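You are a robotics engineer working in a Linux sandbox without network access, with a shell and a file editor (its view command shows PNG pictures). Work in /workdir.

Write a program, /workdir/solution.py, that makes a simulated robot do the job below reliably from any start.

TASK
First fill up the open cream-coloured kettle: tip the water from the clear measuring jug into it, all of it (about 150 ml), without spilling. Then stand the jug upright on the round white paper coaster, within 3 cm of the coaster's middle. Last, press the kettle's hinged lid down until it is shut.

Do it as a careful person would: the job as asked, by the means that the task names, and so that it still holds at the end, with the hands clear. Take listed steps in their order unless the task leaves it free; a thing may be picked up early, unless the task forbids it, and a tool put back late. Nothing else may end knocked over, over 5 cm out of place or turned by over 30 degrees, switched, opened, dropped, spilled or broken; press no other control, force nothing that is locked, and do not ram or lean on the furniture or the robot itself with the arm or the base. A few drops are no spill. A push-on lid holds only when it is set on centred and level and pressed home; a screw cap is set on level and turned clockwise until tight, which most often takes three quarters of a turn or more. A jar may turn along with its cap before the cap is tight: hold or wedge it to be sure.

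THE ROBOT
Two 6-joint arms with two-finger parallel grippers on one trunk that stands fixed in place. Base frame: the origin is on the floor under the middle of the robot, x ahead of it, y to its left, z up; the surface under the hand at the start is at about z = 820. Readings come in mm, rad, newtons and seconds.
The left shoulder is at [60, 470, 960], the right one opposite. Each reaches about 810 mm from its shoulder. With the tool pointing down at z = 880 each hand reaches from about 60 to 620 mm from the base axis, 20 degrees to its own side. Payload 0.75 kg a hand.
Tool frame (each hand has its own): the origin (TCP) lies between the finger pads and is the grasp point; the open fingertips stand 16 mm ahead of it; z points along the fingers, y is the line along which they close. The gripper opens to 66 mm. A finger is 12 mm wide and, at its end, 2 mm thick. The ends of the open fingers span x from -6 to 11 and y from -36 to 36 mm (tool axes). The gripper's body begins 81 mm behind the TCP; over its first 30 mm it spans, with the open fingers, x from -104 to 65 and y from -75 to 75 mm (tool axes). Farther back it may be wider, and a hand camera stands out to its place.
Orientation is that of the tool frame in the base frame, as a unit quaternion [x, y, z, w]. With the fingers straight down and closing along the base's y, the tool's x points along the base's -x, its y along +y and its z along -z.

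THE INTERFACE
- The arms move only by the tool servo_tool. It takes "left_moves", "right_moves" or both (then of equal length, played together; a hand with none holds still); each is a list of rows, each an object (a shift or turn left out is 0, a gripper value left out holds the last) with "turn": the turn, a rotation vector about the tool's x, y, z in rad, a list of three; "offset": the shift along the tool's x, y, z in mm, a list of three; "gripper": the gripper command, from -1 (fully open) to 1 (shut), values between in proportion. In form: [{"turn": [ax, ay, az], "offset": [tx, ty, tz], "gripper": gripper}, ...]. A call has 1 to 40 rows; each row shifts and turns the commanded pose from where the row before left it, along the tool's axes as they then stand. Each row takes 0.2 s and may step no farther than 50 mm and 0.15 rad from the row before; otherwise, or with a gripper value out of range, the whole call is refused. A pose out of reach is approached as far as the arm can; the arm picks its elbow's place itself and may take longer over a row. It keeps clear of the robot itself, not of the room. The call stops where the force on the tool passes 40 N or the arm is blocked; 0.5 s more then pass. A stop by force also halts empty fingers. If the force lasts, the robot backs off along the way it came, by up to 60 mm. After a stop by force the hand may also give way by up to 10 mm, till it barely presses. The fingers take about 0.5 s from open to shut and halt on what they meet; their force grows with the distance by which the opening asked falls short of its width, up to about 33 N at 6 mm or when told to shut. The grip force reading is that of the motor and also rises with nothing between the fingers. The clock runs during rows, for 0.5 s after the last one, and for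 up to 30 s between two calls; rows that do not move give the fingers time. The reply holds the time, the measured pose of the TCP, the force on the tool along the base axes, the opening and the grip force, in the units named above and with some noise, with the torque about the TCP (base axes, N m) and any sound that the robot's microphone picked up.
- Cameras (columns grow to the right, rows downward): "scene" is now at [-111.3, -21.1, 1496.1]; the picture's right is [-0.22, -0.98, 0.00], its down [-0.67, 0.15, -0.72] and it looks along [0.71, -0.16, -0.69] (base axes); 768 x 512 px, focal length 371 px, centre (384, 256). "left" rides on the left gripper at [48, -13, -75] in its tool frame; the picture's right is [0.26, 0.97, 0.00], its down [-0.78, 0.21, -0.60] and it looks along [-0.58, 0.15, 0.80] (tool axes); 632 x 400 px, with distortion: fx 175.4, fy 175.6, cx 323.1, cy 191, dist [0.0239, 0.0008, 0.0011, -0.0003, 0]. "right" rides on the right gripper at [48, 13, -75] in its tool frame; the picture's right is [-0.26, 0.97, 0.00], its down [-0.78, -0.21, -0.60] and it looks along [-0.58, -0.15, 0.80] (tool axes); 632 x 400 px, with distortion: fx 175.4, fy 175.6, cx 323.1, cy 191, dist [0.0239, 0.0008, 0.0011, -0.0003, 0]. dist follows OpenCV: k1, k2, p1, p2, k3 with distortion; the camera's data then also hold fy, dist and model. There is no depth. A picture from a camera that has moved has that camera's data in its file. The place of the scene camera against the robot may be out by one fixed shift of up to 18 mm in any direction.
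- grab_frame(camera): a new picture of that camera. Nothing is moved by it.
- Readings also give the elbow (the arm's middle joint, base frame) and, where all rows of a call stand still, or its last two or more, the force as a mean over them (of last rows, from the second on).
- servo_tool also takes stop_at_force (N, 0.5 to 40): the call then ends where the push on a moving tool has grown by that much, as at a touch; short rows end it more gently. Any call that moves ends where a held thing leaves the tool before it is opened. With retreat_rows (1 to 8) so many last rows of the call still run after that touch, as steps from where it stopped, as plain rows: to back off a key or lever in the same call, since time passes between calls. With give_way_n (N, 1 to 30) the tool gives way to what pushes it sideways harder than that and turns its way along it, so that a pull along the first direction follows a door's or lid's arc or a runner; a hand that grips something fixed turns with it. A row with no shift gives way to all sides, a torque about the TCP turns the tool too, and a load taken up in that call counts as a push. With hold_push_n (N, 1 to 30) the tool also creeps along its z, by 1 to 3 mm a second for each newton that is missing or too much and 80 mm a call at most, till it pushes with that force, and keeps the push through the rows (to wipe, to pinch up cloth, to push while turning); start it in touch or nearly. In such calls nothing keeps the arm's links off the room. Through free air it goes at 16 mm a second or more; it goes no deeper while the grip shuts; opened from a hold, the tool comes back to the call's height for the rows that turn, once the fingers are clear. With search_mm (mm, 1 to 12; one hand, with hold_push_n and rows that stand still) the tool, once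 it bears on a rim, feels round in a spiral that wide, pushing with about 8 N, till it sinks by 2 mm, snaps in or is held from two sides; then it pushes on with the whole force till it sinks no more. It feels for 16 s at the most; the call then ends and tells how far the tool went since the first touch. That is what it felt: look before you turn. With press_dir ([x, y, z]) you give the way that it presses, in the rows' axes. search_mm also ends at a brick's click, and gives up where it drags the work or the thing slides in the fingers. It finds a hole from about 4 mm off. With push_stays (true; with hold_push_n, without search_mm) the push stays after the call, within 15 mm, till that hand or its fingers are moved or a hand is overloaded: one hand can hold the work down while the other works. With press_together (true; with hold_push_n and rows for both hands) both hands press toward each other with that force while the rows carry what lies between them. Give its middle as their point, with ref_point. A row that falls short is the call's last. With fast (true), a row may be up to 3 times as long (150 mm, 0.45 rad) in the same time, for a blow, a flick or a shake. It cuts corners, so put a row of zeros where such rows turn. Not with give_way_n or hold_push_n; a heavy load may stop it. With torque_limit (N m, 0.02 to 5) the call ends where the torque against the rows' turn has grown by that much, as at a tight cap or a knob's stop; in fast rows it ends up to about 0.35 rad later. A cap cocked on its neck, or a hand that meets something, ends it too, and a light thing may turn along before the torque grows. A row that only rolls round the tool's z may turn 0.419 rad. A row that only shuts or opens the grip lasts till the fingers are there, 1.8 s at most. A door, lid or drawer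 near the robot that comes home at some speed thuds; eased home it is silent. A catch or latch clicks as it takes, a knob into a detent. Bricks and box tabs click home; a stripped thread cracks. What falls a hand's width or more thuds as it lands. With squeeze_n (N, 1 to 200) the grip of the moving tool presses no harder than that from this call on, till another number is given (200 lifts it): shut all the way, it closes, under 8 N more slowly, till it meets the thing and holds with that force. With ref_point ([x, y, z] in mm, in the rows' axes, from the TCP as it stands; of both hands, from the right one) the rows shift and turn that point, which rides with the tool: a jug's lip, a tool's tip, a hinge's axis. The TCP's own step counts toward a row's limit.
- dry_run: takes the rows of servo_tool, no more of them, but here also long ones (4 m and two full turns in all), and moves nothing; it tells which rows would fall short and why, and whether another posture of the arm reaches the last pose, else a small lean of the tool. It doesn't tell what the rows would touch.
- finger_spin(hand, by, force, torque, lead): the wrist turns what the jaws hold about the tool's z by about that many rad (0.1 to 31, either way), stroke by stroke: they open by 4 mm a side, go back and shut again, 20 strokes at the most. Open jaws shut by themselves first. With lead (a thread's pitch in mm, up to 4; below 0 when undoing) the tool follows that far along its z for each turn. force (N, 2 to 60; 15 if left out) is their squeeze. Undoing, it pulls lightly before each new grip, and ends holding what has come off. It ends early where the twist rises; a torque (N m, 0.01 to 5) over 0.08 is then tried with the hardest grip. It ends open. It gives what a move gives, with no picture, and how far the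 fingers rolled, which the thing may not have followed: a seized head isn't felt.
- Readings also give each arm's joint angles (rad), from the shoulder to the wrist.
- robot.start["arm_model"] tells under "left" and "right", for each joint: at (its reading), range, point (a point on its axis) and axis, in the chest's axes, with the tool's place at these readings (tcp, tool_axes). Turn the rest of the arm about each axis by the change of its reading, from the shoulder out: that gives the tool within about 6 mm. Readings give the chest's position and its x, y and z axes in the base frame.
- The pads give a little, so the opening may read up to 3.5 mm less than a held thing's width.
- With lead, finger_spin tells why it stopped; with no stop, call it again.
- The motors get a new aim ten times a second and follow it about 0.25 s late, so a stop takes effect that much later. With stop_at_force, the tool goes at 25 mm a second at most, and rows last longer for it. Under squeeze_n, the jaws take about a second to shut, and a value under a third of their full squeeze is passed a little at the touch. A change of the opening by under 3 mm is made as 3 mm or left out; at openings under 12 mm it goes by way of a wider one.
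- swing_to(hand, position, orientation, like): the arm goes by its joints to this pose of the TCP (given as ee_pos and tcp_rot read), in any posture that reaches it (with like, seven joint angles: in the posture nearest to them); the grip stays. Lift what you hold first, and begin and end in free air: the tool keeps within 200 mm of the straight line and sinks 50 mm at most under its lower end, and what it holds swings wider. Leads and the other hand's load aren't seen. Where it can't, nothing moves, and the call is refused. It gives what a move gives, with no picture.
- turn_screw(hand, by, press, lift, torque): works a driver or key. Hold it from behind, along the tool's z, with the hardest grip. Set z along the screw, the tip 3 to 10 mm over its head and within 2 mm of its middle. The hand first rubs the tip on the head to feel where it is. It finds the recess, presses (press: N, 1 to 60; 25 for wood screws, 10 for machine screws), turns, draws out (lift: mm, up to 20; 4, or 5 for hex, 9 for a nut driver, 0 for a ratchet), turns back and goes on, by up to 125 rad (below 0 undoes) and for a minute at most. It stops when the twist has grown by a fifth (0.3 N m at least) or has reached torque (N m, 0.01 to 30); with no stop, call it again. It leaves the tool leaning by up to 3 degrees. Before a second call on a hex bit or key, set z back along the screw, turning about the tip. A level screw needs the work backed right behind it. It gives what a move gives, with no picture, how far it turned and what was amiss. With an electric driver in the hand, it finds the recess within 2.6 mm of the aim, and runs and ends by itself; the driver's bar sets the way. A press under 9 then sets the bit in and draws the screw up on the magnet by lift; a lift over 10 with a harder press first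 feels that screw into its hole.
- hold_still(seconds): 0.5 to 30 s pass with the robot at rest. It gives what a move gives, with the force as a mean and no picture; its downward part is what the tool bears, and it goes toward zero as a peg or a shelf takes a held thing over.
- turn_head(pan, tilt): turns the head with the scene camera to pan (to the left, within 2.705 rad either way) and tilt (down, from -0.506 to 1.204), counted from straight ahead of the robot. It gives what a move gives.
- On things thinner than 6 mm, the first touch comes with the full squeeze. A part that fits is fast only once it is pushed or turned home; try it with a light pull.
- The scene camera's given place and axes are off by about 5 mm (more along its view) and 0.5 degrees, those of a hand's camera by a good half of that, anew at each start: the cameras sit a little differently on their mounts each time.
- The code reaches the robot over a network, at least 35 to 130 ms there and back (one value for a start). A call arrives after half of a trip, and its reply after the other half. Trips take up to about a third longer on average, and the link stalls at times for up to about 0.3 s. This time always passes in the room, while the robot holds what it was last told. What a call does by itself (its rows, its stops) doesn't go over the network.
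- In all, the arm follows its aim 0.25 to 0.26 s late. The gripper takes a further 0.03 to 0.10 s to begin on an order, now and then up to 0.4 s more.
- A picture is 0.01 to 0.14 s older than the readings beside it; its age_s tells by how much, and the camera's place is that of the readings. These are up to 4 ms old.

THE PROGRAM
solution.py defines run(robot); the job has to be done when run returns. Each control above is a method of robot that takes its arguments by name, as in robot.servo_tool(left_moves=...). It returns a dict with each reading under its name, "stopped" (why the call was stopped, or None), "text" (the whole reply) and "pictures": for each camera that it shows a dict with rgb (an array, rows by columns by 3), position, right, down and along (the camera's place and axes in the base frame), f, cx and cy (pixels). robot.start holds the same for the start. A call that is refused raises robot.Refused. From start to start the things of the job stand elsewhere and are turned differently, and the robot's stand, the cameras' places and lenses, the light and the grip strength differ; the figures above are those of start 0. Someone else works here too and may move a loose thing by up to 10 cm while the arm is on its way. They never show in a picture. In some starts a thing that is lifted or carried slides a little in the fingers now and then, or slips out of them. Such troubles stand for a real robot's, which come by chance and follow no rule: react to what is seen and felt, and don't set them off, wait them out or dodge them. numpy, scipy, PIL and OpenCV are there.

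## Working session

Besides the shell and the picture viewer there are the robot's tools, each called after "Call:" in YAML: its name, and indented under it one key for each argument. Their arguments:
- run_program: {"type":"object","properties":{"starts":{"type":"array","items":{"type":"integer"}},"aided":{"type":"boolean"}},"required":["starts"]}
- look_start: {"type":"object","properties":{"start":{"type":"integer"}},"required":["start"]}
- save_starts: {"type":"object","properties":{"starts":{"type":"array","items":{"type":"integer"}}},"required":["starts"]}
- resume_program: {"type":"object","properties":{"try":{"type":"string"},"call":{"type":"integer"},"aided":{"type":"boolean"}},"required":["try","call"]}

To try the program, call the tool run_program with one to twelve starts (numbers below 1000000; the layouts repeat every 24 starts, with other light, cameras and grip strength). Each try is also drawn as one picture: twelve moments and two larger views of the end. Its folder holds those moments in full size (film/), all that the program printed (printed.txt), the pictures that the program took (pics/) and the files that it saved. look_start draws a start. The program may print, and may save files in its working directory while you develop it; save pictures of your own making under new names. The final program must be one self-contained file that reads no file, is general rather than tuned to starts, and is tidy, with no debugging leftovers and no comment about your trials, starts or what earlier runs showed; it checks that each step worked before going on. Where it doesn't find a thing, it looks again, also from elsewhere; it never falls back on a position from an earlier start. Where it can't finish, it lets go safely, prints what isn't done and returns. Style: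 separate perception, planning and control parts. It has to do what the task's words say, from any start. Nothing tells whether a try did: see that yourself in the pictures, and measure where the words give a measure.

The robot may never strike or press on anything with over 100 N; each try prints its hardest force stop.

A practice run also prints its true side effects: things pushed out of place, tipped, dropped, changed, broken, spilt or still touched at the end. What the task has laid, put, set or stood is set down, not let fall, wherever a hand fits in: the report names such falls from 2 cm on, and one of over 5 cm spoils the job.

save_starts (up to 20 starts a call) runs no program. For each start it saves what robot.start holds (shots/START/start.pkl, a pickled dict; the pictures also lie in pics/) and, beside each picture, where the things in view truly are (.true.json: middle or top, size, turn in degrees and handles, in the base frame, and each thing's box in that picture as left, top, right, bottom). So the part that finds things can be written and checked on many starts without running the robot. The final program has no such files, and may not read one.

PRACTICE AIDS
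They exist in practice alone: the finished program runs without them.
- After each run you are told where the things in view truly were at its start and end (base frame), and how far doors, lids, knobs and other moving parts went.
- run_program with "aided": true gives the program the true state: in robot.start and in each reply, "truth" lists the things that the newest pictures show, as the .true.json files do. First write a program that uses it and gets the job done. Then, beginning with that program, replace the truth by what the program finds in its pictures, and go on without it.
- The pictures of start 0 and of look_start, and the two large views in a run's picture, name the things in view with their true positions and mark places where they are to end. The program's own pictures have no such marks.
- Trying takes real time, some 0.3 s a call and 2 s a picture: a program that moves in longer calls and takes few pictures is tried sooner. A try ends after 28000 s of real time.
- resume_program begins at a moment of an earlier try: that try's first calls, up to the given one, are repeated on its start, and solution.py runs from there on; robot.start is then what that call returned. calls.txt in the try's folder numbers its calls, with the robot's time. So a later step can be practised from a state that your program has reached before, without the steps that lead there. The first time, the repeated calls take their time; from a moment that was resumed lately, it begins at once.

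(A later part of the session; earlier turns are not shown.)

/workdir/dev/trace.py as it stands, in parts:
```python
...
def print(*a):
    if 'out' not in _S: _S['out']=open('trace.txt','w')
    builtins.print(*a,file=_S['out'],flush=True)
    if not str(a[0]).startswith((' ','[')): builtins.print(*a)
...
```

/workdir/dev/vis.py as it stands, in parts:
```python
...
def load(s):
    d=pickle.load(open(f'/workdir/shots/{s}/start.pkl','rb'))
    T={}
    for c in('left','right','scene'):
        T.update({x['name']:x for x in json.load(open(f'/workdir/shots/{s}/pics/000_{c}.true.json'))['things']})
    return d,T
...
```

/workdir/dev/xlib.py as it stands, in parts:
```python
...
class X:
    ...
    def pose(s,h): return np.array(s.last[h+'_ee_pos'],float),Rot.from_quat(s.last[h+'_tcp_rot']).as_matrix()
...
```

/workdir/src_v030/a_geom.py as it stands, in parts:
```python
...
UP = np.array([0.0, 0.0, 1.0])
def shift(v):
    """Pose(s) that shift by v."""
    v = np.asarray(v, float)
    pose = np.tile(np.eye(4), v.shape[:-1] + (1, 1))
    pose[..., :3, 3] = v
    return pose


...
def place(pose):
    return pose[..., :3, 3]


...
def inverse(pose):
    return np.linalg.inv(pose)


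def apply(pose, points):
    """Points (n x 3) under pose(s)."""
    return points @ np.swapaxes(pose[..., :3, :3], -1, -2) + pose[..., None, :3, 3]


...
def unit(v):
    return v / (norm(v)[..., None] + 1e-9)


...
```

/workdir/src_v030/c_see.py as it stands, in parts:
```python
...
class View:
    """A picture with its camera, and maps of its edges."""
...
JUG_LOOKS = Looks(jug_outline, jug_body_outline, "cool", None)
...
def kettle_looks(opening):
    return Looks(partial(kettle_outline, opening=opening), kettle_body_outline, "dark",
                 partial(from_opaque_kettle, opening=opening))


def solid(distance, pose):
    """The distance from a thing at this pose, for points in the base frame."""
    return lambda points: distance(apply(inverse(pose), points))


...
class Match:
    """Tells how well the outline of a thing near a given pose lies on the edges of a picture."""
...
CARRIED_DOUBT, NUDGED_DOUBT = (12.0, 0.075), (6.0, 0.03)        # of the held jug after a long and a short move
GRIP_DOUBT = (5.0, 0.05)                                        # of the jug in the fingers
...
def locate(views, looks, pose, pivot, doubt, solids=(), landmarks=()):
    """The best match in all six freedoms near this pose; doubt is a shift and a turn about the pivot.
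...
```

```bash
cd /workdir/dev && cat > g5.py <<'EOF'
import pickle,numpy as np
O=pickle.load(open('/tmp/g4_0.pkl','rb'))+pickle.load(open('/tmp/g4_1.pkl','rb'))
def kind(o): return ('rim' if o[3][0]>-75 else 'handle')+(' below' if o[4][2]<o[3][2] else ' above')
for K in sorted(set(map(kind,O))):
    S=[o for o in O if kind(o)==K]
    print(K,len(S))
    for name,sel in (('false (down rivals)',slice(4,7)),('true margin over wrong priors',slice(0,3))):
        m=[]
        for o in S:
            r=o[6]; far=np.abs(r[sel,2])>8
            m.append((r[sel,0][far].max()-r[3,0]) if far.any() else -1)
        m=np.array(m); print('   ',name,'pct 50/90/97/max',np.round(np.percentile(m,[50,90,97,100]),2),'>0.04:',(m>0.04).sum(),' >-0.04:',(m>-0.04).sum())
for o in O:
    r=o[6]; far=np.abs(r[4:,2])>8
    if far.any() and r[4:,0][far].max()-r[3,0]>0.0: print(o[0],o[1],o[2],kind(o),np.round(o[3]),round(o[5]*57),np.round(r[3:,0],2),np.round(r[3:,2]))
EOF
python3 g5.py
```

```text
handle above 12
    false (down rivals) pct 50/90/97/max [-0.12 -0.    0.03  0.04] >0.04: 0  >-0.04: 2
    true margin over wrong priors pct 50/90/97/max [-0.11 -0.05 -0.04 -0.04] >0.04: 0  >-0.04: 1
handle below 571
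    false (down rivals) pct 50/90/97/max [0.02 0.07 0.11 0.16] >0.04: 189  >-0.04: 463
    true margin over wrong priors pct 50/90/97/max [-0.03  0.03  0.06  0.14] >0.04: 42  >-0.04: 311
rim above 12
    false (down rivals) pct 50/90/97/max [-0.19 -0.01 -0.01 -0.01] >0.04: 0  >-0.04: 2
    true margin over wrong priors pct 50/90/97/max [-0.12 -0.05 -0.04 -0.04] >0.04: 0  >-0.04: 0
015_start101 14 steer_in handle below [-94.  -7.  98.] 2 [0.57 0.59 0.49 0.53] [ 0.  9. 18. 26.]
015_start101 17 carry handle below [-92.  -7.  98.] 37 [0.45 0.5  0.47 0.44] [-0. 10. 18. 32.]
015_start101 23 post_observer handle below [-93.  -6.  98.] 45 [0.42 0.47 0.4  0.4 ] [-0.  9. 19. 31.]
015_start101 27 post_observer handle below [-94.  -5.  99.] 57 [0.44 0.44 0.42 0.42] [-2.  9. 19. 27.]
015_start101 35 post_observer handle below [-94.  -5.  97.] 79 [0.41 0.42 0.42 0.42] [ 0.  9. 18. 29.]
015_start101 39 post_observer handle below [-93.  -8.  98.] 89 [0.45 0.53 0.49 0.48] [ 0. 10. 19. 28.]
015_start101 50 carry handle below [-91. -11.  99.] 1 [0.56 0.64 0.58 0.53] [-0.  9. 13. 27.]
015_start103 12 steer_in handle below [-96.  -6.  92.] 2 [0.56 0.62 0.56 0.46] [-0.  8. 13. 26.]
015_start103 17 carry handle below [-94. -13.  93.] 33 [0.64 0.78 0.78 0.69] [-1. 10. 17. 22.]
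015_start103 23 post_observer handle below [-93. -16.  92.] 45 [0.65 0.77 0.77 0.72] [-0. 11. 20. 22.]
015_start103 27 post_observer handle below [-93. -18.  91.] 57 [0.69 0.78 0.81 0.76] [-0. 12. 17. 21.]
015_start103 31 post_observer handle below [-93. -18.  90.] 67 [0.67 0.75 0.78 0.73] [-0. 12. 20. 22.]
015_start103 35 post_observer handle below [-93. -18.  91.] 77 [0.69 0.78 0.8  0.74] [ 0. 12. 18. 21.]
015_start103 39 post_observer handle below [-93. -18.  91.] 90 [0.71 0.73 0.77 0.61] [ 0. 11. 18. 26.]
015_start103 50 carry handle below [-94. -17.  91.] 2 [0.55 0.6  0.68 0.6 ] [ 0. 13. 20. 25.]
015_start103 72 steer_in handle below [-93. -12.  97.] 1 [0.46 0.52 0.47 0.45] [-0.  9. 18. 31.]
015_start103 74 steer_in handle below [-92. -12.  95.] 2 [0.48 0.51 0.5  0.48] [-0.  9. 18. 26.]
015_start103 76 carry handle below [-91. -14.  94.] 2 [0.58 0.57 0.59 0.58] [-0.  8. 21. 27.]
015_start105 15 steer_in handle below [-94.  -4.  97.] 1 [0.59 0.62 0.66 0.59] [-0. 11. 15. 29.]
015_start105 17 steer_in handle below [-94.  -7.  96.] 2 [0.6  0.66 0.63 0.56] [-0. 11. 18. 31.]
015_start105 20 carry handle below [-92.  -9.  98.] 34 [0.56 0.56 0.59 0.5 ] [-0.  9. 14. 31.]
015_start105 26 post_observer handle below [-96.  -8.  99.] 47 [0.36 0.41 0.34 0.28] [-0.  9. 22. 27.]
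015_start105 30 post_observer handle below [-95.  -5.  98.] 57 [0.41 0.47 0.36 0.36] [ 0. 11. 21. 28.]
015_start105 53 carry handle below [-96.  -4. 100.] 0 [0.48 0.49 0.4  0.35] [ 3.  8. 21. 30.]
015_start12 15 steer_in handle below [-93.  -4.  99.] 1 [0.46 0.51 0.47 0.45] [ 0.  9. 20. 31.]
015_start12 17 steer_in handle below [-95.  -2.  98.] 3 [0.47 0.51 0.48 0.46] [ 0.  9. 22. 27.]
015_start12 19 carry handle below [-95.  -5.  96.] 0 [0.41 0.46 0.48 0.4 ] [-0.  9. 17. 31.]
015_start12 42 steer_in handle below [-94.   8. 100.] 2 [0.54 0.54 0.5  0.5 ] [-0.  8. 19. 27.]
015_start12 48 carry handle below [-94.   8. 101.] 32 [0.67 0.66 0.69 0.51] [-0. 13. 21. 31.]
015_start12 58 post_observer handle below [-94.   6. 101.] 57 [0.54 0.62 0.55 0.54] [ 0.  7. 21. 29.]
015_start12 62 post_observer handle below [-93.   9. 100.] 66 [0.59 0.62 0.6  0.57] [-0.  9. 21. 29.]
015_start12 66 post_observer handle below [-93.  10. 101.] 78 [0.52 0.56 0.55 0.51] [ 0.  9. 19. 31.]
015_start12 70 post_observer handle below [-93.  11. 100.] 89 [0.52 0.57 0.54 0.49] [-0. 11. 19. 29.]
015_start18 38 steer_in handle below [-95. -10.  95.] 1 [0.46 0.47 0.43 0.43] [ 0.  9. 18. 27.]
015_start18 40 steer_in handle below [-95.  -9.  96.] 4 [0.5  0.5  0.49 0.46] [-0.  8. 22. 27.]
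015_start18 43 carry handle below [-94. -10.  97.] 36 [0.51 0.62 0.55 0.54] [-0.  9. 18. 26.]
015_start21 14 steer_in handle below [-95.  -7. 101.] 2 [0.48 0.5  0.49 0.42] [ 0.  7. 15. 27.]
015_start21 20 carry handle below [-95. -11.  99.] 42 [0.69 0.77 0.7  0.61] [-1.  6. 10. 30.]
017_start178541 15 steer_in handle below [-93.  -2.  96.] 1 [0.44 0.51 0.46 0.45] [ 0.  9. 18. 30.]
017_start178541 18 steer_in handle below [-94.  -1.  95.] 0 [0.45 0.52 0.48 0.46] [ 0.  9. 18. 31.]
017_start178541 21 carry handle below [-93.  -3.  94.] 39 [0.5  0.5  0.53 0.5 ] [ 0.  9. 18. 31.]
017_start178541 27 post_observer handle below [-95.  -5.  95.] 45 [0.42 0.46 0.44 0.45] [-0.  9. 18. 27.]
017_start178541 31 post_observer handle below [-94.  -8.  94.] 57 [0.46 0.43 0.44 0.46] [-0. 12. 22. 27.]
017_start178541 35 post_observer handle below [-93. -10.  93.] 67 [0.44 0.46 0.42 0.42] [ 0.  9. 21. 27.]
017_start178541 39 post_observer handle below [-94. -12.  93.] 80 [0.46 0.46 0.42 0.42] [ 0.  8. 18. 31.]
017_start178541 43 post_observer handle below [-94. -16.  94.] 90 [0.53 0.57 0.58 0.49] [-1. 11. 19. 30.]
017_start178541 54 carry handle below [-93. -21.  94.] 3 [0.39 0.42 0.42 0.4 ] [ 0. 11. 19. 27.]
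017_start392186 14 steer_in handle below [-92.  -7.  96.] 0 [0.45 0.5  0.46 0.45] [ 1. 10. 18. 30.]
017_start392186 16 steer_in handle below [-93.  -7.  97.] 1 [0.44 0.5  0.46 0.43] [ 0.  8. 16. 32.]
017_start392186 19 carry handle below [-93.  -9.  97.] 39 [0.51 0.57 0.5  0.47] [ 0.  9. 21. 30.]
017_start392186 25 post_observer handle below [-92.  -9.  96.] 44 [0.49 0.5  0.54 0.53] [-0.  9. 18. 31.]
017_start392186 29 post_observer handle below [-92.  -6.  93.] 56 [0.51 0.5  0.53 0.5 ] [ 0.  8. 21. 27.]
017_start392186 33 post_observer handle below [-93.  -7.  95.] 67 [0.49 0.56 0.54 0.52] [-0.  8. 18. 28.]
017_start392186 37 post_observer handle below [-92.  -9.  97.] 78 [0.54 0.62 0.62 0.58] [-0.  7. 20. 28.]
017_start392186 41 post_observer handle below [-93. -11.  96.] 90 [0.5  0.6  0.61 0.52] [ 0.  8. 19. 30.]
017_start392186 52 carry handle below [-90. -16.  93.] 5 [0.42 0.41 0.44 0.43] [-0.  7. 18. 26.]
017_start46080 12 steer_in handle below [-93.  -8.  92.] 2 [0.45 0.48 0.47 0.44] [-0.  9. 17. 27.]
017_start46080 15 steer_in handle below [-94.  -9.  94.] 2 [0.45 0.53 0.52 0.47] [-0.  9. 17. 26.]
017_start46080 18 carry handle below [-94.  -8.  92.] 38 [0.57 0.6  0.66 0.6 ] [ 3. 12. 15. 29.]
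017_start46080 24 post_observer handle below [-94.  -9.  93.] 45 [0.57 0.62 0.56 0.55] [ 2. 10. 21. 31.]
017_start46080 28 post_observer handle below [-93. -10.  95.] 57 [0.6  0.57 0.6  0.61] [-1. 12. 17. 26.]
017_start46080 36 post_observer handle below [-94.  -7.  94.] 77 [0.59 0.63 0.6  0.53] [ 3.  9. 17. 29.]
017_start46080 74 steer_in handle below [-92. -11.  96.] 2 [0.54 0.55 0.53 0.55] [-1.  8. 18. 27.]
017_start46080 76 steer_in handle below [-92. -13.  95.] 2 [0.56 0.59 0.57 0.6 ] [-0.  9. 18. 27.]
017_start46080 78 carry handle below [-91. -16.  92.] 2 [0.66 0.67 0.67 0.67] [-0.  9. 18. 30.]
017_start585246 17 carry handle below [-94. -13.  98.] 33 [0.48 0.51 0.48 0.45] [ 0.  9. 22. 30.]
017_start585246 23 post_observer handle below [-93. -19.  94.] 45 [0.51 0.57 0.55 0.52] [-0. 10. 17. 31.]
017_start585246 27 post_observer handle below [-92. -20.  93.] 56 [0.5  0.48 0.55 0.46] [-0.  9. 16. 31.]
017_start585246 31 post_observer handle below [-93. -19.  93.] 68 [0.5  0.53 0.56 0.5 ] [ 0.  9. 17. 32.]
017_start585246 35 post_observer handle below [-92. -19.  94.] 77 [0.53 0.51 0.55 0.5 ] [ 0. 10. 18. 29.]
017_start585246 39 post_observer handle below [-92. -20.  94.] 89 [0.62 0.6  0.64 0.6 ] [-1. 10. 21. 33.]
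017_start585246 50 carry handle below [-91. -20.  92.] 3 [0.32 0.34 0.39 0.34] [ 0.  9. 18. 30.]
017_start585246 90 steer_in handle above [-94.  -7.  93.] 4 [0.33 0.34 0.3  0.29] [ 1.  9. 25. 27.]
017_start585246 92 carry handle above [-96.  -9.  98.] 2 [0.29 0.33 0.25 0.27] [ 2.  8. 20. 34.]
017_start738247 12 steer_in handle below [-94.  -5.  94.] 4 [0.54 0.58 0.56 0.41] [-0.  8. 13. 26.]
017_start738247 14 steer_in handle below [-95.  -4.  93.] 7 [0.57 0.6  0.61 0.42] [-0.  8. 12. 26.]
017_start738247 23 post_observer handle below [-94.  -6.  95.] 43 [0.63 0.68 0.62 0.51] [ 0.  9. 16. 28.]
017_start738247 27 post_observer handle below [-94.  -6.  94.] 57 [0.63 0.69 0.6  0.53] [-1. 11. 17. 29.]
017_start834167 23 carry handle below [-93.  -7.  97.] 41 [0.61 0.66 0.61 0.6 ] [-0. 10. 18. 27.]
017_start834167 33 post_observer handle below [-93.  -5.  97.] 57 [0.66 0.74 0.67 0.51] [-0.  8. 18. 27.]
017_start834167 37 post_observer handle below [-93.  -5.  97.] 68 [0.59 0.67 0.65 0.51] [-0.  8. 19. 29.]
017_start834167 41 post_observer handle below [-93.  -5.  97.] 77 [0.56 0.61 0.66 0.46] [ 0.  7. 20. 30.]
017_start834167 45 post_observer handle below [-93.  -4.  96.] 90 [0.55 0.53 0.64 0.54] [-0.  7. 20. 29.]
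017_start834167 56 carry handle below [-93.  -5.  96.] 1 [0.62 0.69 0.66 0.5 ] [ 0.  8. 10. 26.]
018_start2404 21 carry handle below [-91.  -7.  95.] 38 [0.53 0.51 0.59 0.59] [ 0. 11. 19. 24.]
018_start2404 23 carry handle below [-91.  -8.  95.] 38 [0.54 0.52 0.59 0.56] [-0.  8. 19. 27.]
018_start2404 26 carry handle below [-91. -10.  96.] 47 [0.52 0.66 0.61 0.6 ] [ 0. 10. 18. 23.]
018_start2404 32 post_observer handle below [-91.  -9.  95.] 43 [0.56 0.72 0.63 0.64] [ 1.  9. 18. 22.]
018_start2404 36 post_observer handle below [-91. -10.  96.] 57 [0.55 0.62 0.65 0.58] [-0. 10. 19. 27.]
018_start2404 40 post_observer handle below [-90.  -9.  96.] 67 [0.56 0.68 0.64 0.58] [-0. 11. 19. 27.]
018_start2404 44 post_observer handle below [-90.  -8.  96.] 77 [0.61 0.71 0.64 0.6 ] [ 0.  9. 18. 28.]
018_start2404 57 post_observer handle below [-90.  -8.  96.] 45 [0.63 0.69 0.63 0.61] [ 0. 10. 19. 28.]
018_start2404 60 carry handle below [-91.  -8.  95.] 2 [0.52 0.52 0.55 0.58] [-0.  9. 21. 31.]
018_start2404 88 carry handle below [-92. -11.  96.] 1 [0.55 0.58 0.58 0.56] [-0.  9. 18. 31.]
018_start2409 15 steer_in handle below [-94. -10. 100.] 3 [0.52 0.58 0.51 0.44] [-0.  9. 22. 31.]
018_start2409 32 post_observer handle below [-93. -13. 102.] 68 [0.47 0.54 0.49 0.43] [-0.  7. 20. 29.]
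018_start2416 12 steer_in handle below [-95.  -7.  94.] 1 [0.48 0.48 0.47 0.5 ] [-0.  9. 18. 31.]
018_start2416 14 steer_in handle below [-94. -13.  90.] 3 [0.43 0.46 0.49 0.5 ] [-1. 12. 18. 26.]
018_start2416 17 carry handle below [-95. -15.  90.] 39 [0.54 0.6  0.57 0.54] [-0. 11. 18. 28.]
018_start2416 23 post_observer handle below [-95. -14.  89.] 44 [0.52 0.55 0.57 0.62] [ 0. 12. 19. 30.]
018_start2416 27 post_observer handle below [-95. -14.  89.] 57 [0.58 0.65 0.6  0.62] [ 0. 12. 19. 29.]
018_start2416 31 post_observer handle below [-95. -14.  89.] 67 [0.57 0.61 0.58 0.53] [ 0. 12. 19. 30.]
018_start2416 35 post_observer handle below [-95. -12.  93.] 78 [0.59 0.55 0.6  0.56] [ 1.  8. 21. 29.]
018_start2416 39 post_observer handle below [-95. -11.  95.] 90 [0.55 0.58 0.56 0.52] [ 0. 12. 19. 30.]
018_start2416 48 post_observer handle below [-95. -17.  92.] 45 [0.53 0.59 0.55 0.54] [-1. 10. 19. 30.]
018_start2416 51 carry handle below [-92. -25.  89.] 4 [0.56 0.57 0.57 0.6 ] [ 0.  8. 21. 26.]
018_start2416 80 steer_in handle below [-94.  -5.  93.] 0 [0.41 0.51 0.44 0.43] [ 0.  9. 18. 29.]
018_start2416 82 steer_in handle below [-95.  -5.  94.] 0 [0.46 0.5  0.48 0.44] [-0.  9. 18. 31.]
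020_start2400 18 steer_in handle below [-97.  -2.  97.] 4 [0.51 0.52 0.48 0.41] [ 0.  8. 17. 30.]
020_start2400 20 carry handle below [-95.  -6.  98.] 3 [0.49 0.56 0.46 0.45] [-0.  9. 20. 30.]
020_start2400 44 steer_in handle below [-98.   9.  92.] 4 [0.52 0.55 0.52 0.49] [-0.  8. 21. 30.]
020_start2400 47 carry handle below [-96.  15.  90.] 37 [0.6  0.66 0.62 0.6 ] [-0. 10. 17. 27.]
020_start2400 57 post_observer handle below [-97.  12.  91.] 58 [0.55 0.58 0.5  0.53] [ 0.  8. 18. 27.]
020_start2400 61 post_observer handle below [-96.  14.  89.] 68 [0.58 0.64 0.57 0.55] [-0.  9. 18. 27.]
020_start2400 78 post_observer handle below [-97.   9.  95.] 45 [0.54 0.55 0.53 0.55] [-0.  6. 21. 28.]
020_start2400 110 steer_in handle below [-93.   2.  98.] 5 [0.67 0.68 0.71 0.44] [-0.  8.  8. 27.]
020_start2400 112 carry handle below [-93.   1.  99.] 1 [0.79 0.81 0.8  0.52] [ 0.  4. 10. 26.]
020_start2408 18 steer_in handle below [-98.   1.  98.] 2 [0.42 0.44 0.44 0.43] [-0.  8. 21. 27.]
020_start2408 20 steer_in handle below [-98.   1.  97.] 3 [0.43 0.45 0.45 0.45] [-0.  8. 19. 27.]
020_start2408 22 carry handle below [-96.  -4.  96.] 1 [0.54 0.57 0.56 0.51] [-0.  9. 18. 31.]
020_start2408 53 carry handle below [-92.  12.  98.] 42 [0.58 0.58 0.51 0.55] [-1.  8. 16. 30.]
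020_start2408 59 post_observer handle below [-93.  17.  97.] 44 [0.58 0.62 0.56 0.54] [-0. 11. 21. 31.]
020_start2408 63 post_observer handle below [-93.  17.  97.] 56 [0.55 0.62 0.57 0.56] [-0. 11. 20. 30.]
020_start2408 71 post_observer handle below [-92.  21.  96.] 77 [0.6  0.63 0.6  0.53] [ 0. 14. 16. 29.]
020_start2408 75 post_observer handle below [-90.  21.  96.] 90 [0.6  0.66 0.58 0.5 ] [ 0. 13. 16. 28.]
020_start2408 87 carry handle below [-91.  22.  93.] 1 [0.55 0.58 0.62 0.51] [-0. 11. 14. 27.]
020_start2411 40 steer_in handle below [-94.  -8.  95.] 1 [0.44 0.46 0.43 0.44] [-0.  9. 20. 27.]
020_start2411 43 steer_in handle below [-94.  -9.  96.] 1 [0.46 0.47 0.45 0.46] [ 0.  9. 18. 31.]
020_start2411 69 steer_in handle below [-94.  18.  92.] 2 [0.51 0.51 0.57 0.53] [ 0.  9. 18. 30.]
020_start2411 71 steer_in handle below [-94.  19.  93.] 2 [0.56 0.6  0.59 0.57] [-0. 10. 18. 27.]
020_start2411 74 carry handle below [-94.  18.  93.] 32 [0.58 0.65 0.67 0.61] [-0. 13. 19. 32.]
020_start2411 80 post_observer handle below [-94.  21.  90.] 44 [0.58 0.6  0.66 0.59] [-0.  8. 18. 29.]
020_start2411 84 post_observer handle below [-93.  21.  91.] 56 [0.58 0.55 0.58 0.61] [-0.  9. 17. 31.]
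020_start2411 88 post_observer handle below [-94.  21.  89.] 68 [0.56 0.61 0.61 0.6 ] [ 0. 11. 19. 26.]
020_start2411 92 post_observer handle below [-92.  24.  91.] 75 [0.65 0.67 0.65 0.65] [-0. 13. 22. 27.]
020_start2411 96 post_observer handle below [-92.  22.  88.] 91 [0.58 0.59 0.6  0.62] [ 0.  8. 18. 27.]
020_start2411 105 post_observer handle below [-94.  21.  88.] 45 [0.55 0.56 0.57 0.61] [ 0.  9. 19. 27.]
020_start2411 108 carry handle below [-93.  20.  89.] 1 [0.57 0.59 0.6  0.6 ] [-0.  8. 18. 26.]
020_start2418 42 steer_in handle below [-92.  -5.  99.] 1 [0.42 0.48 0.48 0.42] [-0. 10. 17. 27.]
020_start2418 44 steer_in handle below [-92.  -5.  98.] 2 [0.46 0.52 0.54 0.47] [ 0. 13. 14. 27.]
020_start2418 47 carry handle below [-94.  -8.  96.] 2 [0.49 0.57 0.52 0.47] [-0. 14. 18. 31.]
020_start2418 68 steer_in handle below [-95.  10.  98.] 0 [0.4  0.44 0.42 0.37] [-0.  9. 17. 30.]
020_start2418 71 steer_in handle below [-94.  11.  97.] 1 [0.47 0.53 0.52 0.5 ] [-0.  9. 18. 27.]
020_start2418 74 carry handle below [-92.  15.  97.] 35 [0.64 0.66 0.64 0.63] [ 0.  9. 20. 29.]
< truncated lines 154-210 >
...7_start247180 57 carry handle below [-94. -21.  91.] 2 [0.5  0.59 0.57 0.55] [-0. 11. 22. 25.]
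017_start402261 14 steer_in handle below [-96.  -6. 101.] 3 [0.52 0.53 0.5  0.56] [ 0.  8. 21. 26.]
017_start402261 16 steer_in handle below [-96.  -6. 102.] 4 [0.55 0.56 0.56 0.54] [-3.  9. 19. 28.]
017_start402261 25 post_observer handle below [-96.  -9. 100.] 44 [0.65 0.68 0.65 0.69] [-1.  9. 19. 28.]
017_start402261 29 post_observer handle below [-96. -11. 100.] 57 [0.71 0.79 0.65 0.73] [-0.  9. 18. 29.]
017_start402261 33 post_observer handle below [-96. -11. 100.] 67 [0.72 0.81 0.71 0.68] [ 0. 10. 19. 28.]
017_start402261 37 post_observer handle below [-96. -12. 101.] 78 [0.7  0.73 0.75 0.63] [ 0. 11. 19. 31.]
017_start402261 41 post_observer handle below [-96. -13. 101.] 89 [0.72 0.82 0.77 0.69] [ 0.  9. 21. 28.]
017_start402261 52 carry handle below [-97. -10. 103.] 2 [0.58 0.65 0.59 0.52] [ 1.  7. 19. 30.]
017_start402261 78 steer_in handle below [-99. -10. 102.] 1 [0.56 0.59 0.5  0.49] [-0.  9. 20. 29.]
017_start402261 80 steer_in handle below [-99.  -9. 102.] 2 [0.57 0.62 0.6  0.51] [ 0.  7. 18. 30.]
017_start402261 82 carry handle below [-99. -10. 101.] 3 [0.61 0.64 0.66 0.64] [-0.  9. 19. 27.]
017_start564406 15 steer_in handle below [-95. -10.  96.] 4 [0.53 0.58 0.54 0.41] [ 1.  9. 18. 28.]
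017_start564406 21 carry handle below [-94. -10.  98.] 38 [0.64 0.67 0.65 0.56] [ 0.  8. 17. 27.]
017_start564406 31 post_observer handle below [-94. -10.  97.] 57 [0.6  0.67 0.48 0.57] [-0.  8. 17. 26.]
017_start564406 35 post_observer handle below [-94. -10.  98.] 67 [0.62 0.67 0.59 0.53] [ 0.  8. 15. 26.]
017_start564406 43 post_observer handle below [-94. -11.  99.] 90 [0.6  0.65 0.61 0.57] [-0.  7. 19. 29.]
017_start564406 54 carry handle below [-94. -17.  98.] 2 [0.59 0.61 0.57 0.48] [ 0.  9. 18. 29.]
017_start732841 12 steer_in handle below [-94.  -8.  97.] 2 [0.51 0.55 0.49 0.45] [-0.  8. 17. 26.]
017_start732841 14 steer_in handle below [-94.  -9.  97.] 5 [0.57 0.59 0.63 0.48] [ 0.  8. 12. 26.]
017_start732841 17 carry handle below [-94. -12.  95.] 43 [0.66 0.75 0.64 0.56] [-0. 12. 17. 29.]
017_start732841 23 post_observer handle below [-93. -14.  95.] 45 [0.7  0.74 0.67 0.66] [ 0.  9. 20. 29.]
017_start732841 27 post_observer handle below [-93. -16.  94.] 56 [0.59 0.7  0.59 0.62] [-0. 10. 19. 27.]
017_start732841 31 post_observer handle below [-93. -16.  95.] 67 [0.6  0.66 0.6  0.54] [-0. 10. 18. 28.]
017_start732841 35 post_observer handle below [-93. -16.  95.] 78 [0.58 0.72 0.61 0.63] [-0. 10. 19. 26.]
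017_start732841 39 post_observer handle below [-93. -14.  95.] 90 [0.62 0.55 0.66 0.64] [ 0. 10. 19. 28.]
017_start732841 50 carry handle below [-94. -17.  96.] 2 [0.46 0.48 0.52 0.35] [ 0.  9. 17. 27.]
017_start732841 72 steer_in handle below [-94.  -9.  96.] 1 [0.45 0.47 0.46 0.44] [-0.  9. 18. 31.]
017_start82035 12 steer_in handle below [-96. -11.  96.] 1 [0.48 0.55 0.47 0.43] [-0. 10. 20. 30.]
017_start82035 14 steer_in handle below [-97.  -9.  97.] 1 [0.45 0.51 0.46 0.46] [ 0.  9. 22. 29.]
017_start82035 17 carry handle below [-98. -10.  95.] 29 [0.47 0.51 0.42 0.44] [-0.  9. 20. 28.]
017_start82035 23 post_observer handle below [-98.  -8.  95.] 45 [0.46 0.55 0.51 0.46] [-1.  6. 19. 29.]
017_start82035 27 post_observer handle below [-98. -11.  95.] 57 [0.45 0.57 0.5  0.48] [-0.  8. 17. 30.]
017_start82035 35 post_observer handle below [-96. -12.  94.] 77 [0.47 0.47 0.49 0.41] [-0.  7. 20. 32.]
017_start82035 50 carry handle below [-101.  -12.   94.] 3 [0.35 0.34 0.36 0.35] [ 0.  9. 18. 27.]
017_start980228 18 steer_in handle below [-98.  -1. 100.] 2 [0.46 0.47 0.46 0.45] [ 0.  9. 20. 30.]
017_start980228 20 steer_in handle below [-98.  -1.  99.] 4 [0.45 0.48 0.47 0.46] [-0.  9. 17. 31.]
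017_start980228 23 carry handle below [-97.   1. 100.] 39 [0.46 0.46 0.44 0.41] [ 0.  9. 22. 27.]
017_start980228 33 post_observer handle below [-97.   2. 106.] 56 [0.41 0.41 0.45 0.4 ] [ 1.  5. 21. 31.]
017_start980228 37 post_observer handle below [-97.   1. 107.] 67 [0.4  0.39 0.44 0.37] [ 0. 12. 21. 28.]
017_start980228 41 post_observer handle below [-97.   1. 104.] 78 [0.4  0.42 0.41 0.38] [-0.  9. 18. 31.]
017_start980228 45 post_observer handle below [-97.   3. 102.] 90 [0.4  0.45 0.41 0.42] [-0.  9. 18. 24.]
018_start2401 17 carry handle below [-98.  -9.  99.] 40 [0.69 0.75 0.67 0.62] [-0.  9. 18. 31.]
018_start2401 23 post_observer handle below [-98. -10.  99.] 44 [0.71 0.79 0.71 0.72] [-0.  7. 20. 24.]
018_start2401 27 post_observer handle below [-98. -10.  99.] 56 [0.67 0.78 0.66 0.64] [-0.  9. 19. 29.]
018_start2401 31 post_observer handle below [-97. -10. 100.] 67 [0.65 0.69 0.73 0.58] [ 0.  9. 17. 28.]
018_start2401 35 post_observer handle below [-98. -11. 101.] 77 [0.64 0.73 0.64 0.58] [ 0.  8. 20. 27.]
018_start2401 39 post_observer handle below [-97. -11. 101.] 89 [0.63 0.73 0.63 0.58] [-0.  9. 20. 30.]
018_start2401 48 post_observer handle below [-98. -11. 101.] 44 [0.69 0.75 0.7  0.65] [-0.  9. 20. 28.]
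018_start2401 52 carry handle below [-96. -16. 101.] 3 [0.54 0.58 0.54 0.48] [ 0. 11. 18. 26.]
018_start2401 77 steer_in handle below [-91.  -5. 106.] 1 [0.51 0.51 0.45 0.45] [ 0.  9. 21. 29.]
018_start2403 12 steer_in handle below [-98.  -6.  94.] 2 [0.46 0.44 0.46 0.44] [ 0.  9. 14. 27.]
018_start2403 14 steer_in handle below [-97.  -8.  95.] 2 [0.47 0.48 0.45 0.46] [ 0.  9. 18. 27.]
018_start2403 17 carry handle below [-99.  -6.  95.] 33 [0.5  0.57 0.57 0.52] [ 1.  8. 13. 27.]
018_start2403 19 carry handle below [-99.  -7.  93.] 33 [0.51 0.56 0.55 0.56] [-0.  9. 17. 27.]
018_start2403 22 carry handle below [-97. -12.  92.] 33 [0.47 0.53 0.52 0.47] [-0. 10. 22. 28.]
018_start2403 26 post_observer handle below [-99. -10.  93.] 35 [0.41 0.43 0.49 0.39] [ 0. 10. 22. 32.]
018_start2403 30 carry handle below [-98. -11.  92.] 31 [0.46 0.45 0.46 0.44] [-0. 12. 16. 29.]
018_start2403 36 post_observer handle below [-98. -10.  93.] 44 [0.39 0.5  0.45 0.46] [ 0.  8. 16. 30.]
018_start2403 40 post_observer handle below [-97.  -9.  92.] 55 [0.45 0.5  0.46 0.41] [ 0. 11. 21. 30.]
018_start2403 44 post_observer handle below [-96.  -9.  90.] 67 [0.46 0.51 0.54 0.48] [ 0. 10. 18. 28.]
018_start2403 48 post_observer handle below [-95. -10.  92.] 77 [0.47 0.49 0.51 0.49] [ 0.  8. 21. 30.]
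018_start2403 52 post_observer handle below [-94. -17.  91.] 89 [0.6  0.59 0.67 0.64] [ 0. 11. 18. 30.]
018_start2403 61 post_observer handle below [-94. -18.  92.] 45 [0.59 0.6  0.64 0.61] [-0. 10. 17. 28.]
018_start2403 64 carry handle below [-95. -16.  92.] 1 [0.41 0.43 0.46 0.39] [ 0. 12. 17. 27.]
018_start2407 12 steer_in handle below [-94.  -7.  92.] 2 [0.53 0.57 0.54 0.4 ] [-0.  8. 13. 27.]
018_start2407 27 post_observer handle below [-95. -12.  89.] 56 [0.59 0.67 0.61 0.52] [-0.  8. 17. 30.]
018_start2407 31 post_observer handle below [-95. -11.  88.] 67 [0.58 0.7  0.61 0.47] [-0.  8. 18. 30.]
018_start2407 35 post_observer handle below [-94. -15.  88.] 78 [0.58 0.6  0.61 0.45] [-0. 10. 18. 29.]
018_start2407 48 post_observer handle below [-94. -17.  87.] 45 [0.58 0.63 0.51 0.47] [ 0.  9. 18. 29.]
018_start2407 51 carry handle below [-95. -17.  85.] 3 [0.52 0.53 0.52 0.53] [ 0.  8. 21. 29.]
018_start2407 72 steer_in handle below [-96.  -8.  98.] 2 [0.52 0.55 0.51 0.46] [ 1.  8. 17. 28.]
018_start2415 12 steer_in handle below [-95.  -5.  97.] 2 [0.44 0.47 0.45 0.42] [ 0.  8. 22. 30.]
018_start2415 17 carry handle below [-98. -11.  94.] 38 [0.48 0.5  0.46 0.43] [ 0.  9. 22. 31.]
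018_start2415 23 post_observer handle below [-98.  -9.  92.] 46 [0.49 0.54 0.49 0.49] [-0. 10. 20. 28.]
018_start2415 27 post_observer handle below [-98.  -7.  92.] 56 [0.47 0.52 0.5  0.48] [ 0.  9. 17. 30.]
018_start2415 35 post_observer handle below [-97.  -8.  92.] 77 [0.46 0.48 0.48 0.43] [-0.  9. 22. 31.]
018_start2415 39 post_observer handle below [-96.  -8.  91.] 88 [0.51 0.51 0.56 0.54] [ 0.  9. 17. 30.]
018_start2415 48 post_observer handle below [-96.  -6.  93.] 44 [0.49 0.5  0.54 0.52] [ 0.  9. 17. 31.]
018_start2415 51 carry handle below [-97.  -6.  92.] 2 [0.29 0.4  0.34 0.33] [ 0.  9. 15. 28.]
018_start2415 53 carry handle below [-100.   -4.   94.] 5 [0.32 0.39 0.32 0.33] [-1.  8. 18. 27.]
018_start2415 56 carry handle below [-101.   -3.   94.] 1 [0.41 0.44 0.41 0.43] [-0.  8. 18. 27.]
018_start2415 78 steer_in handle below [-93.  -9.  96.] 0 [0.43 0.47 0.43 0.41] [ 0. 10. 14. 31.]
018_start2415 80 steer_in handle below [-92. -11.  95.] 0 [0.47 0.5  0.49 0.45] [ 0. 13. 13. 27.]
018_start2415 82 carry handle below [-91. -16.  94.] 1 [0.64 0.64 0.66 0.64] [-0.  8. 21. 27.]
018_start2417 18 steer_in handle below [-92.   0.  99.] 1 [0.42 0.48 0.45 0.44] [ 0.  9. 18. 29.]
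018_start2417 20 steer_in handle below [-92.   1.  99.] 1 [0.45 0.49 0.43 0.48] [ 0.  9. 18. 27.]
018_start2417 24 carry handle below [-91.  -5.  97.] 36 [0.51 0.52 0.52 0.49] [-1.  8. 17. 30.]
018_start2417 30 post_observer handle below [-91.  -3.  97.] 44 [0.47 0.45 0.49 0.45] [-0. 12. 22. 31.]
018_start2417 34 post_observer handle below [-90.  -1.  99.] 56 [0.49 0.5  0.54 0.5 ] [ 0. 10. 19. 28.]
018_start2417 38 post_observer handle below [-91.  -0.  98.] 67 [0.46 0.47 0.49 0.45] [ 0.  9. 21. 29.]
018_start2417 42 post_observer handle below [-91.   3.  97.] 78 [0.46 0.47 0.48 0.46] [ 0.  9. 20. 31.]
018_start2417 46 post_observer handle below [-90.   5.  99.] 89 [0.51 0.5  0.51 0.48] [ 0. 13. 22. 31.]
018_start2417 55 post_observer handle below [-91.   2.  98.] 46 [0.49 0.49 0.5  0.49] [-0.  9. 19. 27.]
018_start2417 58 carry handle below [-92.   0.  98.] 1 [0.4  0.41 0.4  0.37] [ 0.  9. 18. 27.]
018_start2423 34 post_observer handle below [-91. -12. 100.] 67 [0.64 0.64 0.66 0.61] [ 0.  5. 20. 30.]
020_start2402 17 steer_in handle below [-94.  -9. 100.] 2 [0.43 0.47 0.43 0.4 ] [ 0.  9. 16. 29.]
020_start2402 22 carry handle below [-92.  -8.  99.] 39 [0.53 0.53 0.5  0.47] [-0.  9. 18. 31.]
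020_start2402 28 post_observer handle below [-92. -12.  97.] 44 [0.51 0.53 0.59 0.48] [-1.  9. 13. 26.]
020_start2402 32 post_observer handle below [-92. -15.  96.] 56 [0.56 0.55 0.62 0.53] [-0.  9. 13. 27.]
020_start2402 36 post_observer handle below [-91. -18.  97.] 67 [0.53 0.58 0.58 0.53] [-0. 10. 21. 31.]
020_start2402 40 post_observer handle below [-91. -18.  96.] 77 [0.52 0.52 0.51 0.49] [-1. 11. 19. 31.]
020_start2402 53 post_observer handle below [-90. -20.  93.] 45 [0.56 0.59 0.59 0.63] [-0.  8. 22. 26.]
020_start2402 56 carry handle below [-89. -18.  90.] 1 [0.51 0.49 0.54 0.52] [-0. 10. 18. 26.]
020_start2410 12 steer_in handle below [-91. -11.  97.] 2 [0.61 0.64 0.52 0.48] [-0.  8. 17. 26.]
020_start2410 32 post_observer handle below [-92.  -9.  94.] 68 [0.64 0.66 0.65 0.46] [ 0.  9. 13. 27.]
020_start2410 36 post_observer handle below [-91.  -9.  95.] 77 [0.65 0.67 0.44 0.51] [ 0.  8. 20. 28.]
020_start2410 40 post_observer handle below [-92.  -9.  95.] 89 [0.65 0.67 0.52 0.54] [ 0.  8. 18. 31.]
020_start2416 22 carry handle below [-96. -11.  99.] 41 [0.64 0.59 0.71 0.61] [ 0.  9. 19. 30.]
020_start2416 28 post_observer handle below [-96. -11. 100.] 45 [0.63 0.61 0.72 0.61] [-0.  9. 20. 30.]
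020_start2416 32 post_observer handle below [-96. -12. 100.] 56 [0.62 0.66 0.69 0.62] [ 0. 10. 20. 28.]
020_start2416 36 post_observer handle below [-96. -12. 100.] 68 [0.61 0.68 0.69 0.67] [-0. 11. 19. 32.]
020_start2416 40 post_observer handle below [-95. -14. 100.] 76 [0.63 0.66 0.7  0.6 ] [ 0. 10. 19. 29.]
020_start2416 44 post_observer handle below [-95. -15. 101.] 90 [0.66 0.7  0.68 0.6 ] [ 0.  8. 19. 31.]
020_start2416 79 steer_in handle below [-95.  -7.  97.] 2 [0.5  0.55 0.52 0.45] [-0.  9. 13. 31.]
020_start2416 81 steer_in handle below [-95.  -7.  96.] 2 [0.53 0.58 0.51 0.53] [-0.  9. 18. 26.]
020_start2416 83 carry handle below [-95.  -8.  97.] 1 [0.35 0.38 0.34 0.33] [ 0. 10. 18. 31.]
020_start2420 20 carry handle below [-93.  -1.  96.] 38 [0.5  0.57 0.53 0.49] [-0. 12. 20. 31.]
020_start2420 26 post_observer handle below [-94.  -6.  94.] 43 [0.45 0.53 0.44 0.44] [-1.  8. 21. 30.]
020_start2420 30 post_observer handle below [-93.  -6.  93.] 57 [0.45 0.51 0.45 0.46] [-0.  9. 22. 26.]
020_start2420 42 post_observer handle below [-92.  -9.  93.] 45 [0.5  0.47 0.51 0.51] [-0.  9. 17. 30.]
020_start2420 67 post_observer handle below [-92.  -3.  94.] 90 [0.53 0.55 0.51 0.5 ] [-1. 13. 19. 31.]
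020_start2420 76 post_observer handle below [-92.  -5.  91.] 45 [0.41 0.49 0.46 0.45] [-0.  9. 18. 31.]
022_start323 16 steer_in handle below [-96. -14.  94.] 7 [0.63 0.77 0.62 0.72] [-1.  9. 18. 27.]
022_start323 19 carry handle below [-93. -15.  95.] 38 [0.43 0.47 0.42 0.43] [ 0.  9. 22. 27.]
022_start323 25 post_observer handle below [-92. -16.  93.] 44 [0.48 0.53 0.61 0.5 ] [ 0.  7. 21. 27.]
022_start323 29 post_observer handle below [-92. -19.  94.] 57 [0.48 0.61 0.6  0.54] [-1.  9. 19. 30.]
022_start323 33 post_observer handle below [-92. -19.  97.] 67 [0.47 0.49 0.45 0.49] [ 0. 12. 20. 30.]
022_start323 37 post_observer handle below [-90. -22.  96.] 77 [0.49 0.49 0.5  0.43] [-1.  8. 18. 26.]
022_start323 41 post_observer handle below [-91. -23.  94.] 91 [0.58 0.68 0.61 0.59] [-0. 12. 18. 29.]
022_start323 54 carry handle below [-87. -26.  91.] 2 [0.56 0.61 0.6  0.58] [-0.  9. 18. 28.]
022_start323 80 steer_in handle below [-93.  -8.  99.] 2 [0.45 0.52 0.49 0.45] [-0. 10. 18. 27.]
022_start323 82 steer_in handle below [-92.  -8.  99.] 3 [0.51 0.53 0.52 0.54] [ 0. 10. 18. 27.]
022_start323 84 carry handle below [-92.  -8.  99.] 1 [0.43 0.51 0.48 0.42] [-0. 10. 18. 31.]
023_start323 14 steer_in handle below [-95.  -9.  94.] 2 [0.53 0.6  0.57 0.51] [-2. 10. 18. 27.]
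023_start323 16 steer_in handle below [-96.  -8.  93.] 1 [0.56 0.59 0.63 0.54] [-0.  9. 18. 27.]
023_start323 19 carry handle below [-93. -10.  93.] 40 [0.51 0.53 0.6  0.52] [-0. 10. 18. 27.]
023_start323 25 post_observer handle below [-93. -10.  94.] 44 [0.45 0.43 0.49 0.42] [ 0. 10. 18. 27.]
023_start323 29 post_observer handle below [-92. -15.  94.] 56 [0.49 0.49 0.47 0.45] [-0.  9. 17. 30.]
023_start323 33 post_observer handle below [-93. -17.  95.] 68 [0.46 0.5  0.51 0.48] [ 0.  9. 18. 30.]
023_start323 37 post_observer handle below [-92. -18.  94.] 77 [0.46 0.53 0.49 0.48] [ 0.  9. 22. 30.]
023_start323 41 post_observer handle below [-92. -17.  94.] 91 [0.57 0.66 0.66 0.62] [ 0. 12. 20. 29.]
023_start323 49 post_observer handle below [-92. -21.  92.] 45 [0.5  0.56 0.53 0.52] [-0. 12. 19. 31.]
023_start323 51 post_observer handle below [-91. -22.  93.] 45 [0.5  0.56 0.51 0.53] [ 0. 11. 18. 28.]
023_start323 55 carry handle below [-91. -20.  92.] 1 [0.56 0.57 0.59 0.56] [-0.  9. 18. 27.]
038_start350 57 post_observer handle below [-95.   6.  96.] 57 [0.6  0.62 0.58 0.55] [ 0.  9. 16. 29.]
038_start350 61 post_observer handle below [-94.   6.  96.] 67 [0.64 0.67 0.59 0.62] [-0.  9. 19. 25.]
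038_start350 77 post_observer handle below [-95.   8.  95.] 45 [0.6  0.66 0.67 0.66] [-0.  6. 20. 27.]
```

```bash
cd /workdir/dev && cat > g6.py <<'EOF'
from ld import *
import os
def mkview(L,pv):
    (i,c),pose,bits=pv; v=View(L[i][3]['pictures'][c]); v.pose=pose
    v.clear=np.unpackbits(bits)[:v.clear.size].reshape(v.clear.shape).astype(np.uint8); return v
def sunk(views,jug,pivot,solids,doubt):
    fs=[locate(views,JUG_LOOKS,shift(-s*UP)@jug,pivot,doubt,solids) for s in (0,12,24,36)]
    f=max(fs,key=lambda f:f.quality); p=apply(inverse(jug),pivot[None])[0]
    return pivot[2]-apply(f.pose,p[None])[0][2], f.quality, fs[0].quality
if __name__=='__main__':
  out=[]
  for d in sorted(glob.glob('../runs/01[3578]*')+glob.glob('../runs/02[0235]*')+glob.glob('../runs/038*'))[int(sys.argv[1])::2]:
    try: L=pickle.load(open(d+'/log.pkl','rb')); F=pickle.load(open(d+'/fits.pkl','rb'))
    except Exception as e: continue
    for k,f in enumerate(F):
        if f['what']=='world' and f['held'] is not None and f['tag']=='steer_in' and F[k-1]['what']=='jug':
            h=F[k-1]; hv=mkview(L,h['views'][0]); v=mkview(L,f['views'][0]); solids=[solid(kettle_looks(h['opening']).opaque,h['kettle'])]
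            row=[]
            for views in ([v],[v,hv]):
              for doubt in (GRIP_DOUBT,(3.0,0.04)):
                for up in (0,17,30):
                    row.append(sunk(views,shift(up*UP)@h['pose'],h['pivot']+up*UP,solids,doubt))
            out.append((os.path.basename(d),Match(v,JUG_LOOKS,h['pose'],solids).share,np.array(row).reshape(2,2,3,3)))
  pickle.dump(out,open('/tmp/g6_%s.pkl'%sys.argv[1],'wb')); print(len(out))
EOF
(OMP_NUM_THREADS=1 timeout 570 python3 g6.py 0 &  OMP_NUM_THREADS=1 timeout 570 python3 g6.py 1; wait) 2>&1 | tail -5
python3 - <<'EOF'
import pickle,numpy as np
O=pickle.load(open('/tmp/g6_0.pkl','rb'))+pickle.load(open('/tmp/g6_1.pkl','rb'))
A=np.array([o[2] for o in O]); print(A.shape,'share',np.round(np.percentile([o[1] for o in O],[0,10,50,100]),2))
for a,n in enumerate(('scene','both')):
  for b in range(2):
    for c,up in enumerate((0,17,30)):
        print(n,b,'slid',up,'measured pct0/5/50/95/100',np.round(np.percentile(A[:,a,b,c,0],[0,5,50,95,100]),1),'gain',np.round(np.percentile(A[:,a,b,c,1]-A[:,a,b,c,2],[0,5,50,95,100]),2),'qmin',A[:,a,b,c,1].min().round(2))
EOF
```

```text
29
29
(58, 2, 2, 3, 3) share [0.16 0.36 0.5  0.68]
scene 0 slid 0 measured pct0/5/50/95/100 [-1.5 -1.   0.7 10.1 13. ] gain [0.   0.   0.   0.01 0.02] qmin 0.23
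scene 0 slid 17 measured pct0/5/50/95/100 [ 3.7  5.9 15.2 24.7 31.2] gain [0.   0.   0.03 0.07 0.07] qmin 0.23
scene 0 slid 30 measured pct0/5/50/95/100 [ 8.9 17.8 33.8 36.6 38.5] gain [0.   0.04 0.1  0.39 0.41] qmin 0.23
scene 1 slid 0 measured pct0/5/50/95/100 [-0.9 -0.4  0.4 10.7 11.5] gain [0.   0.   0.   0.01 0.02] qmin 0.23
scene 1 slid 17 measured pct0/5/50/95/100 [ 2.9 12.6 22.1 24.3 36.4] gain [0.   0.02 0.07 0.26 0.34] qmin 0.22
scene 1 slid 30 measured pct0/5/50/95/100 [15.2 25.1 34.7 36.4 36.7] gain [0.04 0.16 0.34 0.45 0.53] qmin 0.22
both 0 slid 0 measured pct0/5/50/95/100 [-1.3 -1.3  5.1 10.8 22.6] gain [0.   0.   0.01 0.06 0.09] qmin 0.33
both 0 slid 17 measured pct0/5/50/95/100 [ 8.7 14.1 21.8 30.  32.2] gain [0.   0.04 0.11 0.23 0.26] qmin 0.36
both 0 slid 30 measured pct0/5/50/95/100 [22.6 24.6 33.9 36.8 37.9] gain [0.08 0.09 0.19 0.29 0.38] qmin 0.36
both 1 slid 0 measured pct0/5/50/95/100 [-1.6 -1.4  0.8 11.3 21.4] gain [0.   0.   0.   0.04 0.11] qmin 0.35
both 1 slid 17 measured pct0/5/50/95/100 [10.8 13.2 22.  24.9 31.5] gain [0.03 0.06 0.12 0.23 0.27] qmin 0.36
both 1 slid 30 measured pct0/5/50/95/100 [11.3 24.6 34.3 37.1 38.8] gain [0.09 0.11 0.21 0.29 0.32] qmin 0.36
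```

```bash
cd /workdir/dev && cat > g7.py <<'EOF'
from g6 import *
def sunk2(view,jug,pivot,solids,doubt):
    f=locate([view],JUG_LOOKS,jug,pivot,doubt,solids)
    gone=place(f.pose@inverse(jug)@shift(pivot))-pivot
    sight=unit(pivot-place(view.pose)); across=UP-sight*sight[2]
    return -gone@across/across[2], f.quality
if __name__=='__main__':
  out=[]
  for d in sorted(glob.glob('../runs/01[3578]*')+glob.glob('../runs/02[0235]*')+glob.glob('../runs/038*'))[int(sys.argv[1])::2]:
    try: L=pickle.load(open(d+'/log.pkl','rb')); F=pickle.load(open(d+'/fits.pkl','rb'))
    except Exception as e: continue
    for k,f in enumerate(F):
        if f['what']=='world' and f['held'] is not None and f['tag']=='steer_in' and F[k-1]['what']=='jug':
            h=F[k-1]; v=mkview(L,f['views'][0]); solids=[solid(kettle_looks(h['opening']).opaque,h['kettle'])]
            row=[sunk2(v,shift(up*UP)@h['pose'],h['pivot']+up*UP,solids,doubt) for doubt in (CARRIED_DOUBT,(12.0,0.04),(8.0,0.04)) for up in (0,17,30)]
            out.append((os.path.basename(d),Match(v,JUG_LOOKS,h['pose'],solids).share,np.array(row).reshape(3,3,2)))
  pickle.dump(out,open('/tmp/g6_%s.pkl'%sys.argv[1],'wb')); print(len(out))
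EOF
(OMP_NUM_THREADS=1 timeout 570 python3 g7.py 0 &  OMP_NUM_THREADS=1 timeout 570 python3 g7.py 1; wait) 2>&1 | tail -5
python3 - <<'EOF'
import pickle,numpy as np
O=pickle.load(open('/tmp/g6_0.pkl','rb'))+pickle.load(open('/tmp/g6_1.pkl','rb'))
A=np.array([o[2] for o in O])
for b in range(3):
    for c,up in enumerate((0,17,30)):
        print(b,'slid',up,'measured',np.round(np.percentile(A[:,b,c,0],[0,3,10,50,90,97,100]),1),'q',np.round(np.percentile(A[:,b,c,1],[0,5,50]),2))
print([(o[0],round(o[1],2),np.round(o[2][0].ravel(),2).tolist()) for o in O if o[2][0,0,0]>6 or o[2][0,1,0]<11 or o[2][0,2,0]<15])
EOF
```

```text
29
29
0 slid 0 measured [-4.9 -2.5 -0.9  2.2  6.5  8.4 19.9] q [0.23 0.4  0.5 ]
0 slid 17 measured [ 5.9 11.3 13.8 17.  20.3 22.4 35.6] q [0.23 0.39 0.5 ]
0 slid 30 measured [16.5 21.5 23.7 27.9 31.4 34.5 46.2] q [0.23 0.4  0.49]
1 slid 0 measured [-2.9 -0.9 -0.2  3.3  7.9 10.  26.1] q [0.24 0.39 0.49]
1 slid 17 measured [12.  13.3 15.5 19.4 23.4 26.  39.6] q [0.23 0.38 0.5 ]
1 slid 30 measured [21.3 24.7 26.7 31.  34.7 38.6 51.9] q [0.23 0.38 0.5 ]
2 slid 0 measured [-2.4 -0.6 -0.1  2.8  6.8  8.9 21.1] q [0.24 0.39 0.49]
2 slid 17 measured [ 9.5 12.2 13.5 17.  20.6 23.4 36.9] q [0.23 0.38 0.5 ]
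2 slid 30 measured [ 7.3 21.  23.2 27.  30.8 32.6 45.6] q [0.21 0.35 0.48]
[('013_start21', np.float64(0.52), [7.31, 0.53, 21.09, 0.51, 31.12, 0.49]), ('015_start105', np.float64(0.35), [-4.88, 0.55, 10.45, 0.55, 22.07, 0.54]), ('018_start2416', np.float64(0.5), [19.9, 0.47, 35.6, 0.48, 46.2, 0.47]), ('020_start2411', np.float64(0.42), [6.21, 0.42, 15.46, 0.44, 28.84, 0.44]), ('013_start16', np.float64(0.51), [7.39, 0.6, 20.17, 0.6, 31.36, 0.59]), ('017_start82035', np.float64(0.37), [1.46, 0.41, 5.91, 0.4, 16.51, 0.4]), ('018_start2403', np.float64(0.4), [10.12, 0.49, 25.12, 0.48, 36.36, 0.47]), ('018_start2415', np.float64(0.41), [7.47, 0.47, 17.76, 0.44, 27.1, 0.42]), ('020_start2410', np.float64(0.5), [7.66, 0.58, 20.56, 0.57, 30.51, 0.55])]
```

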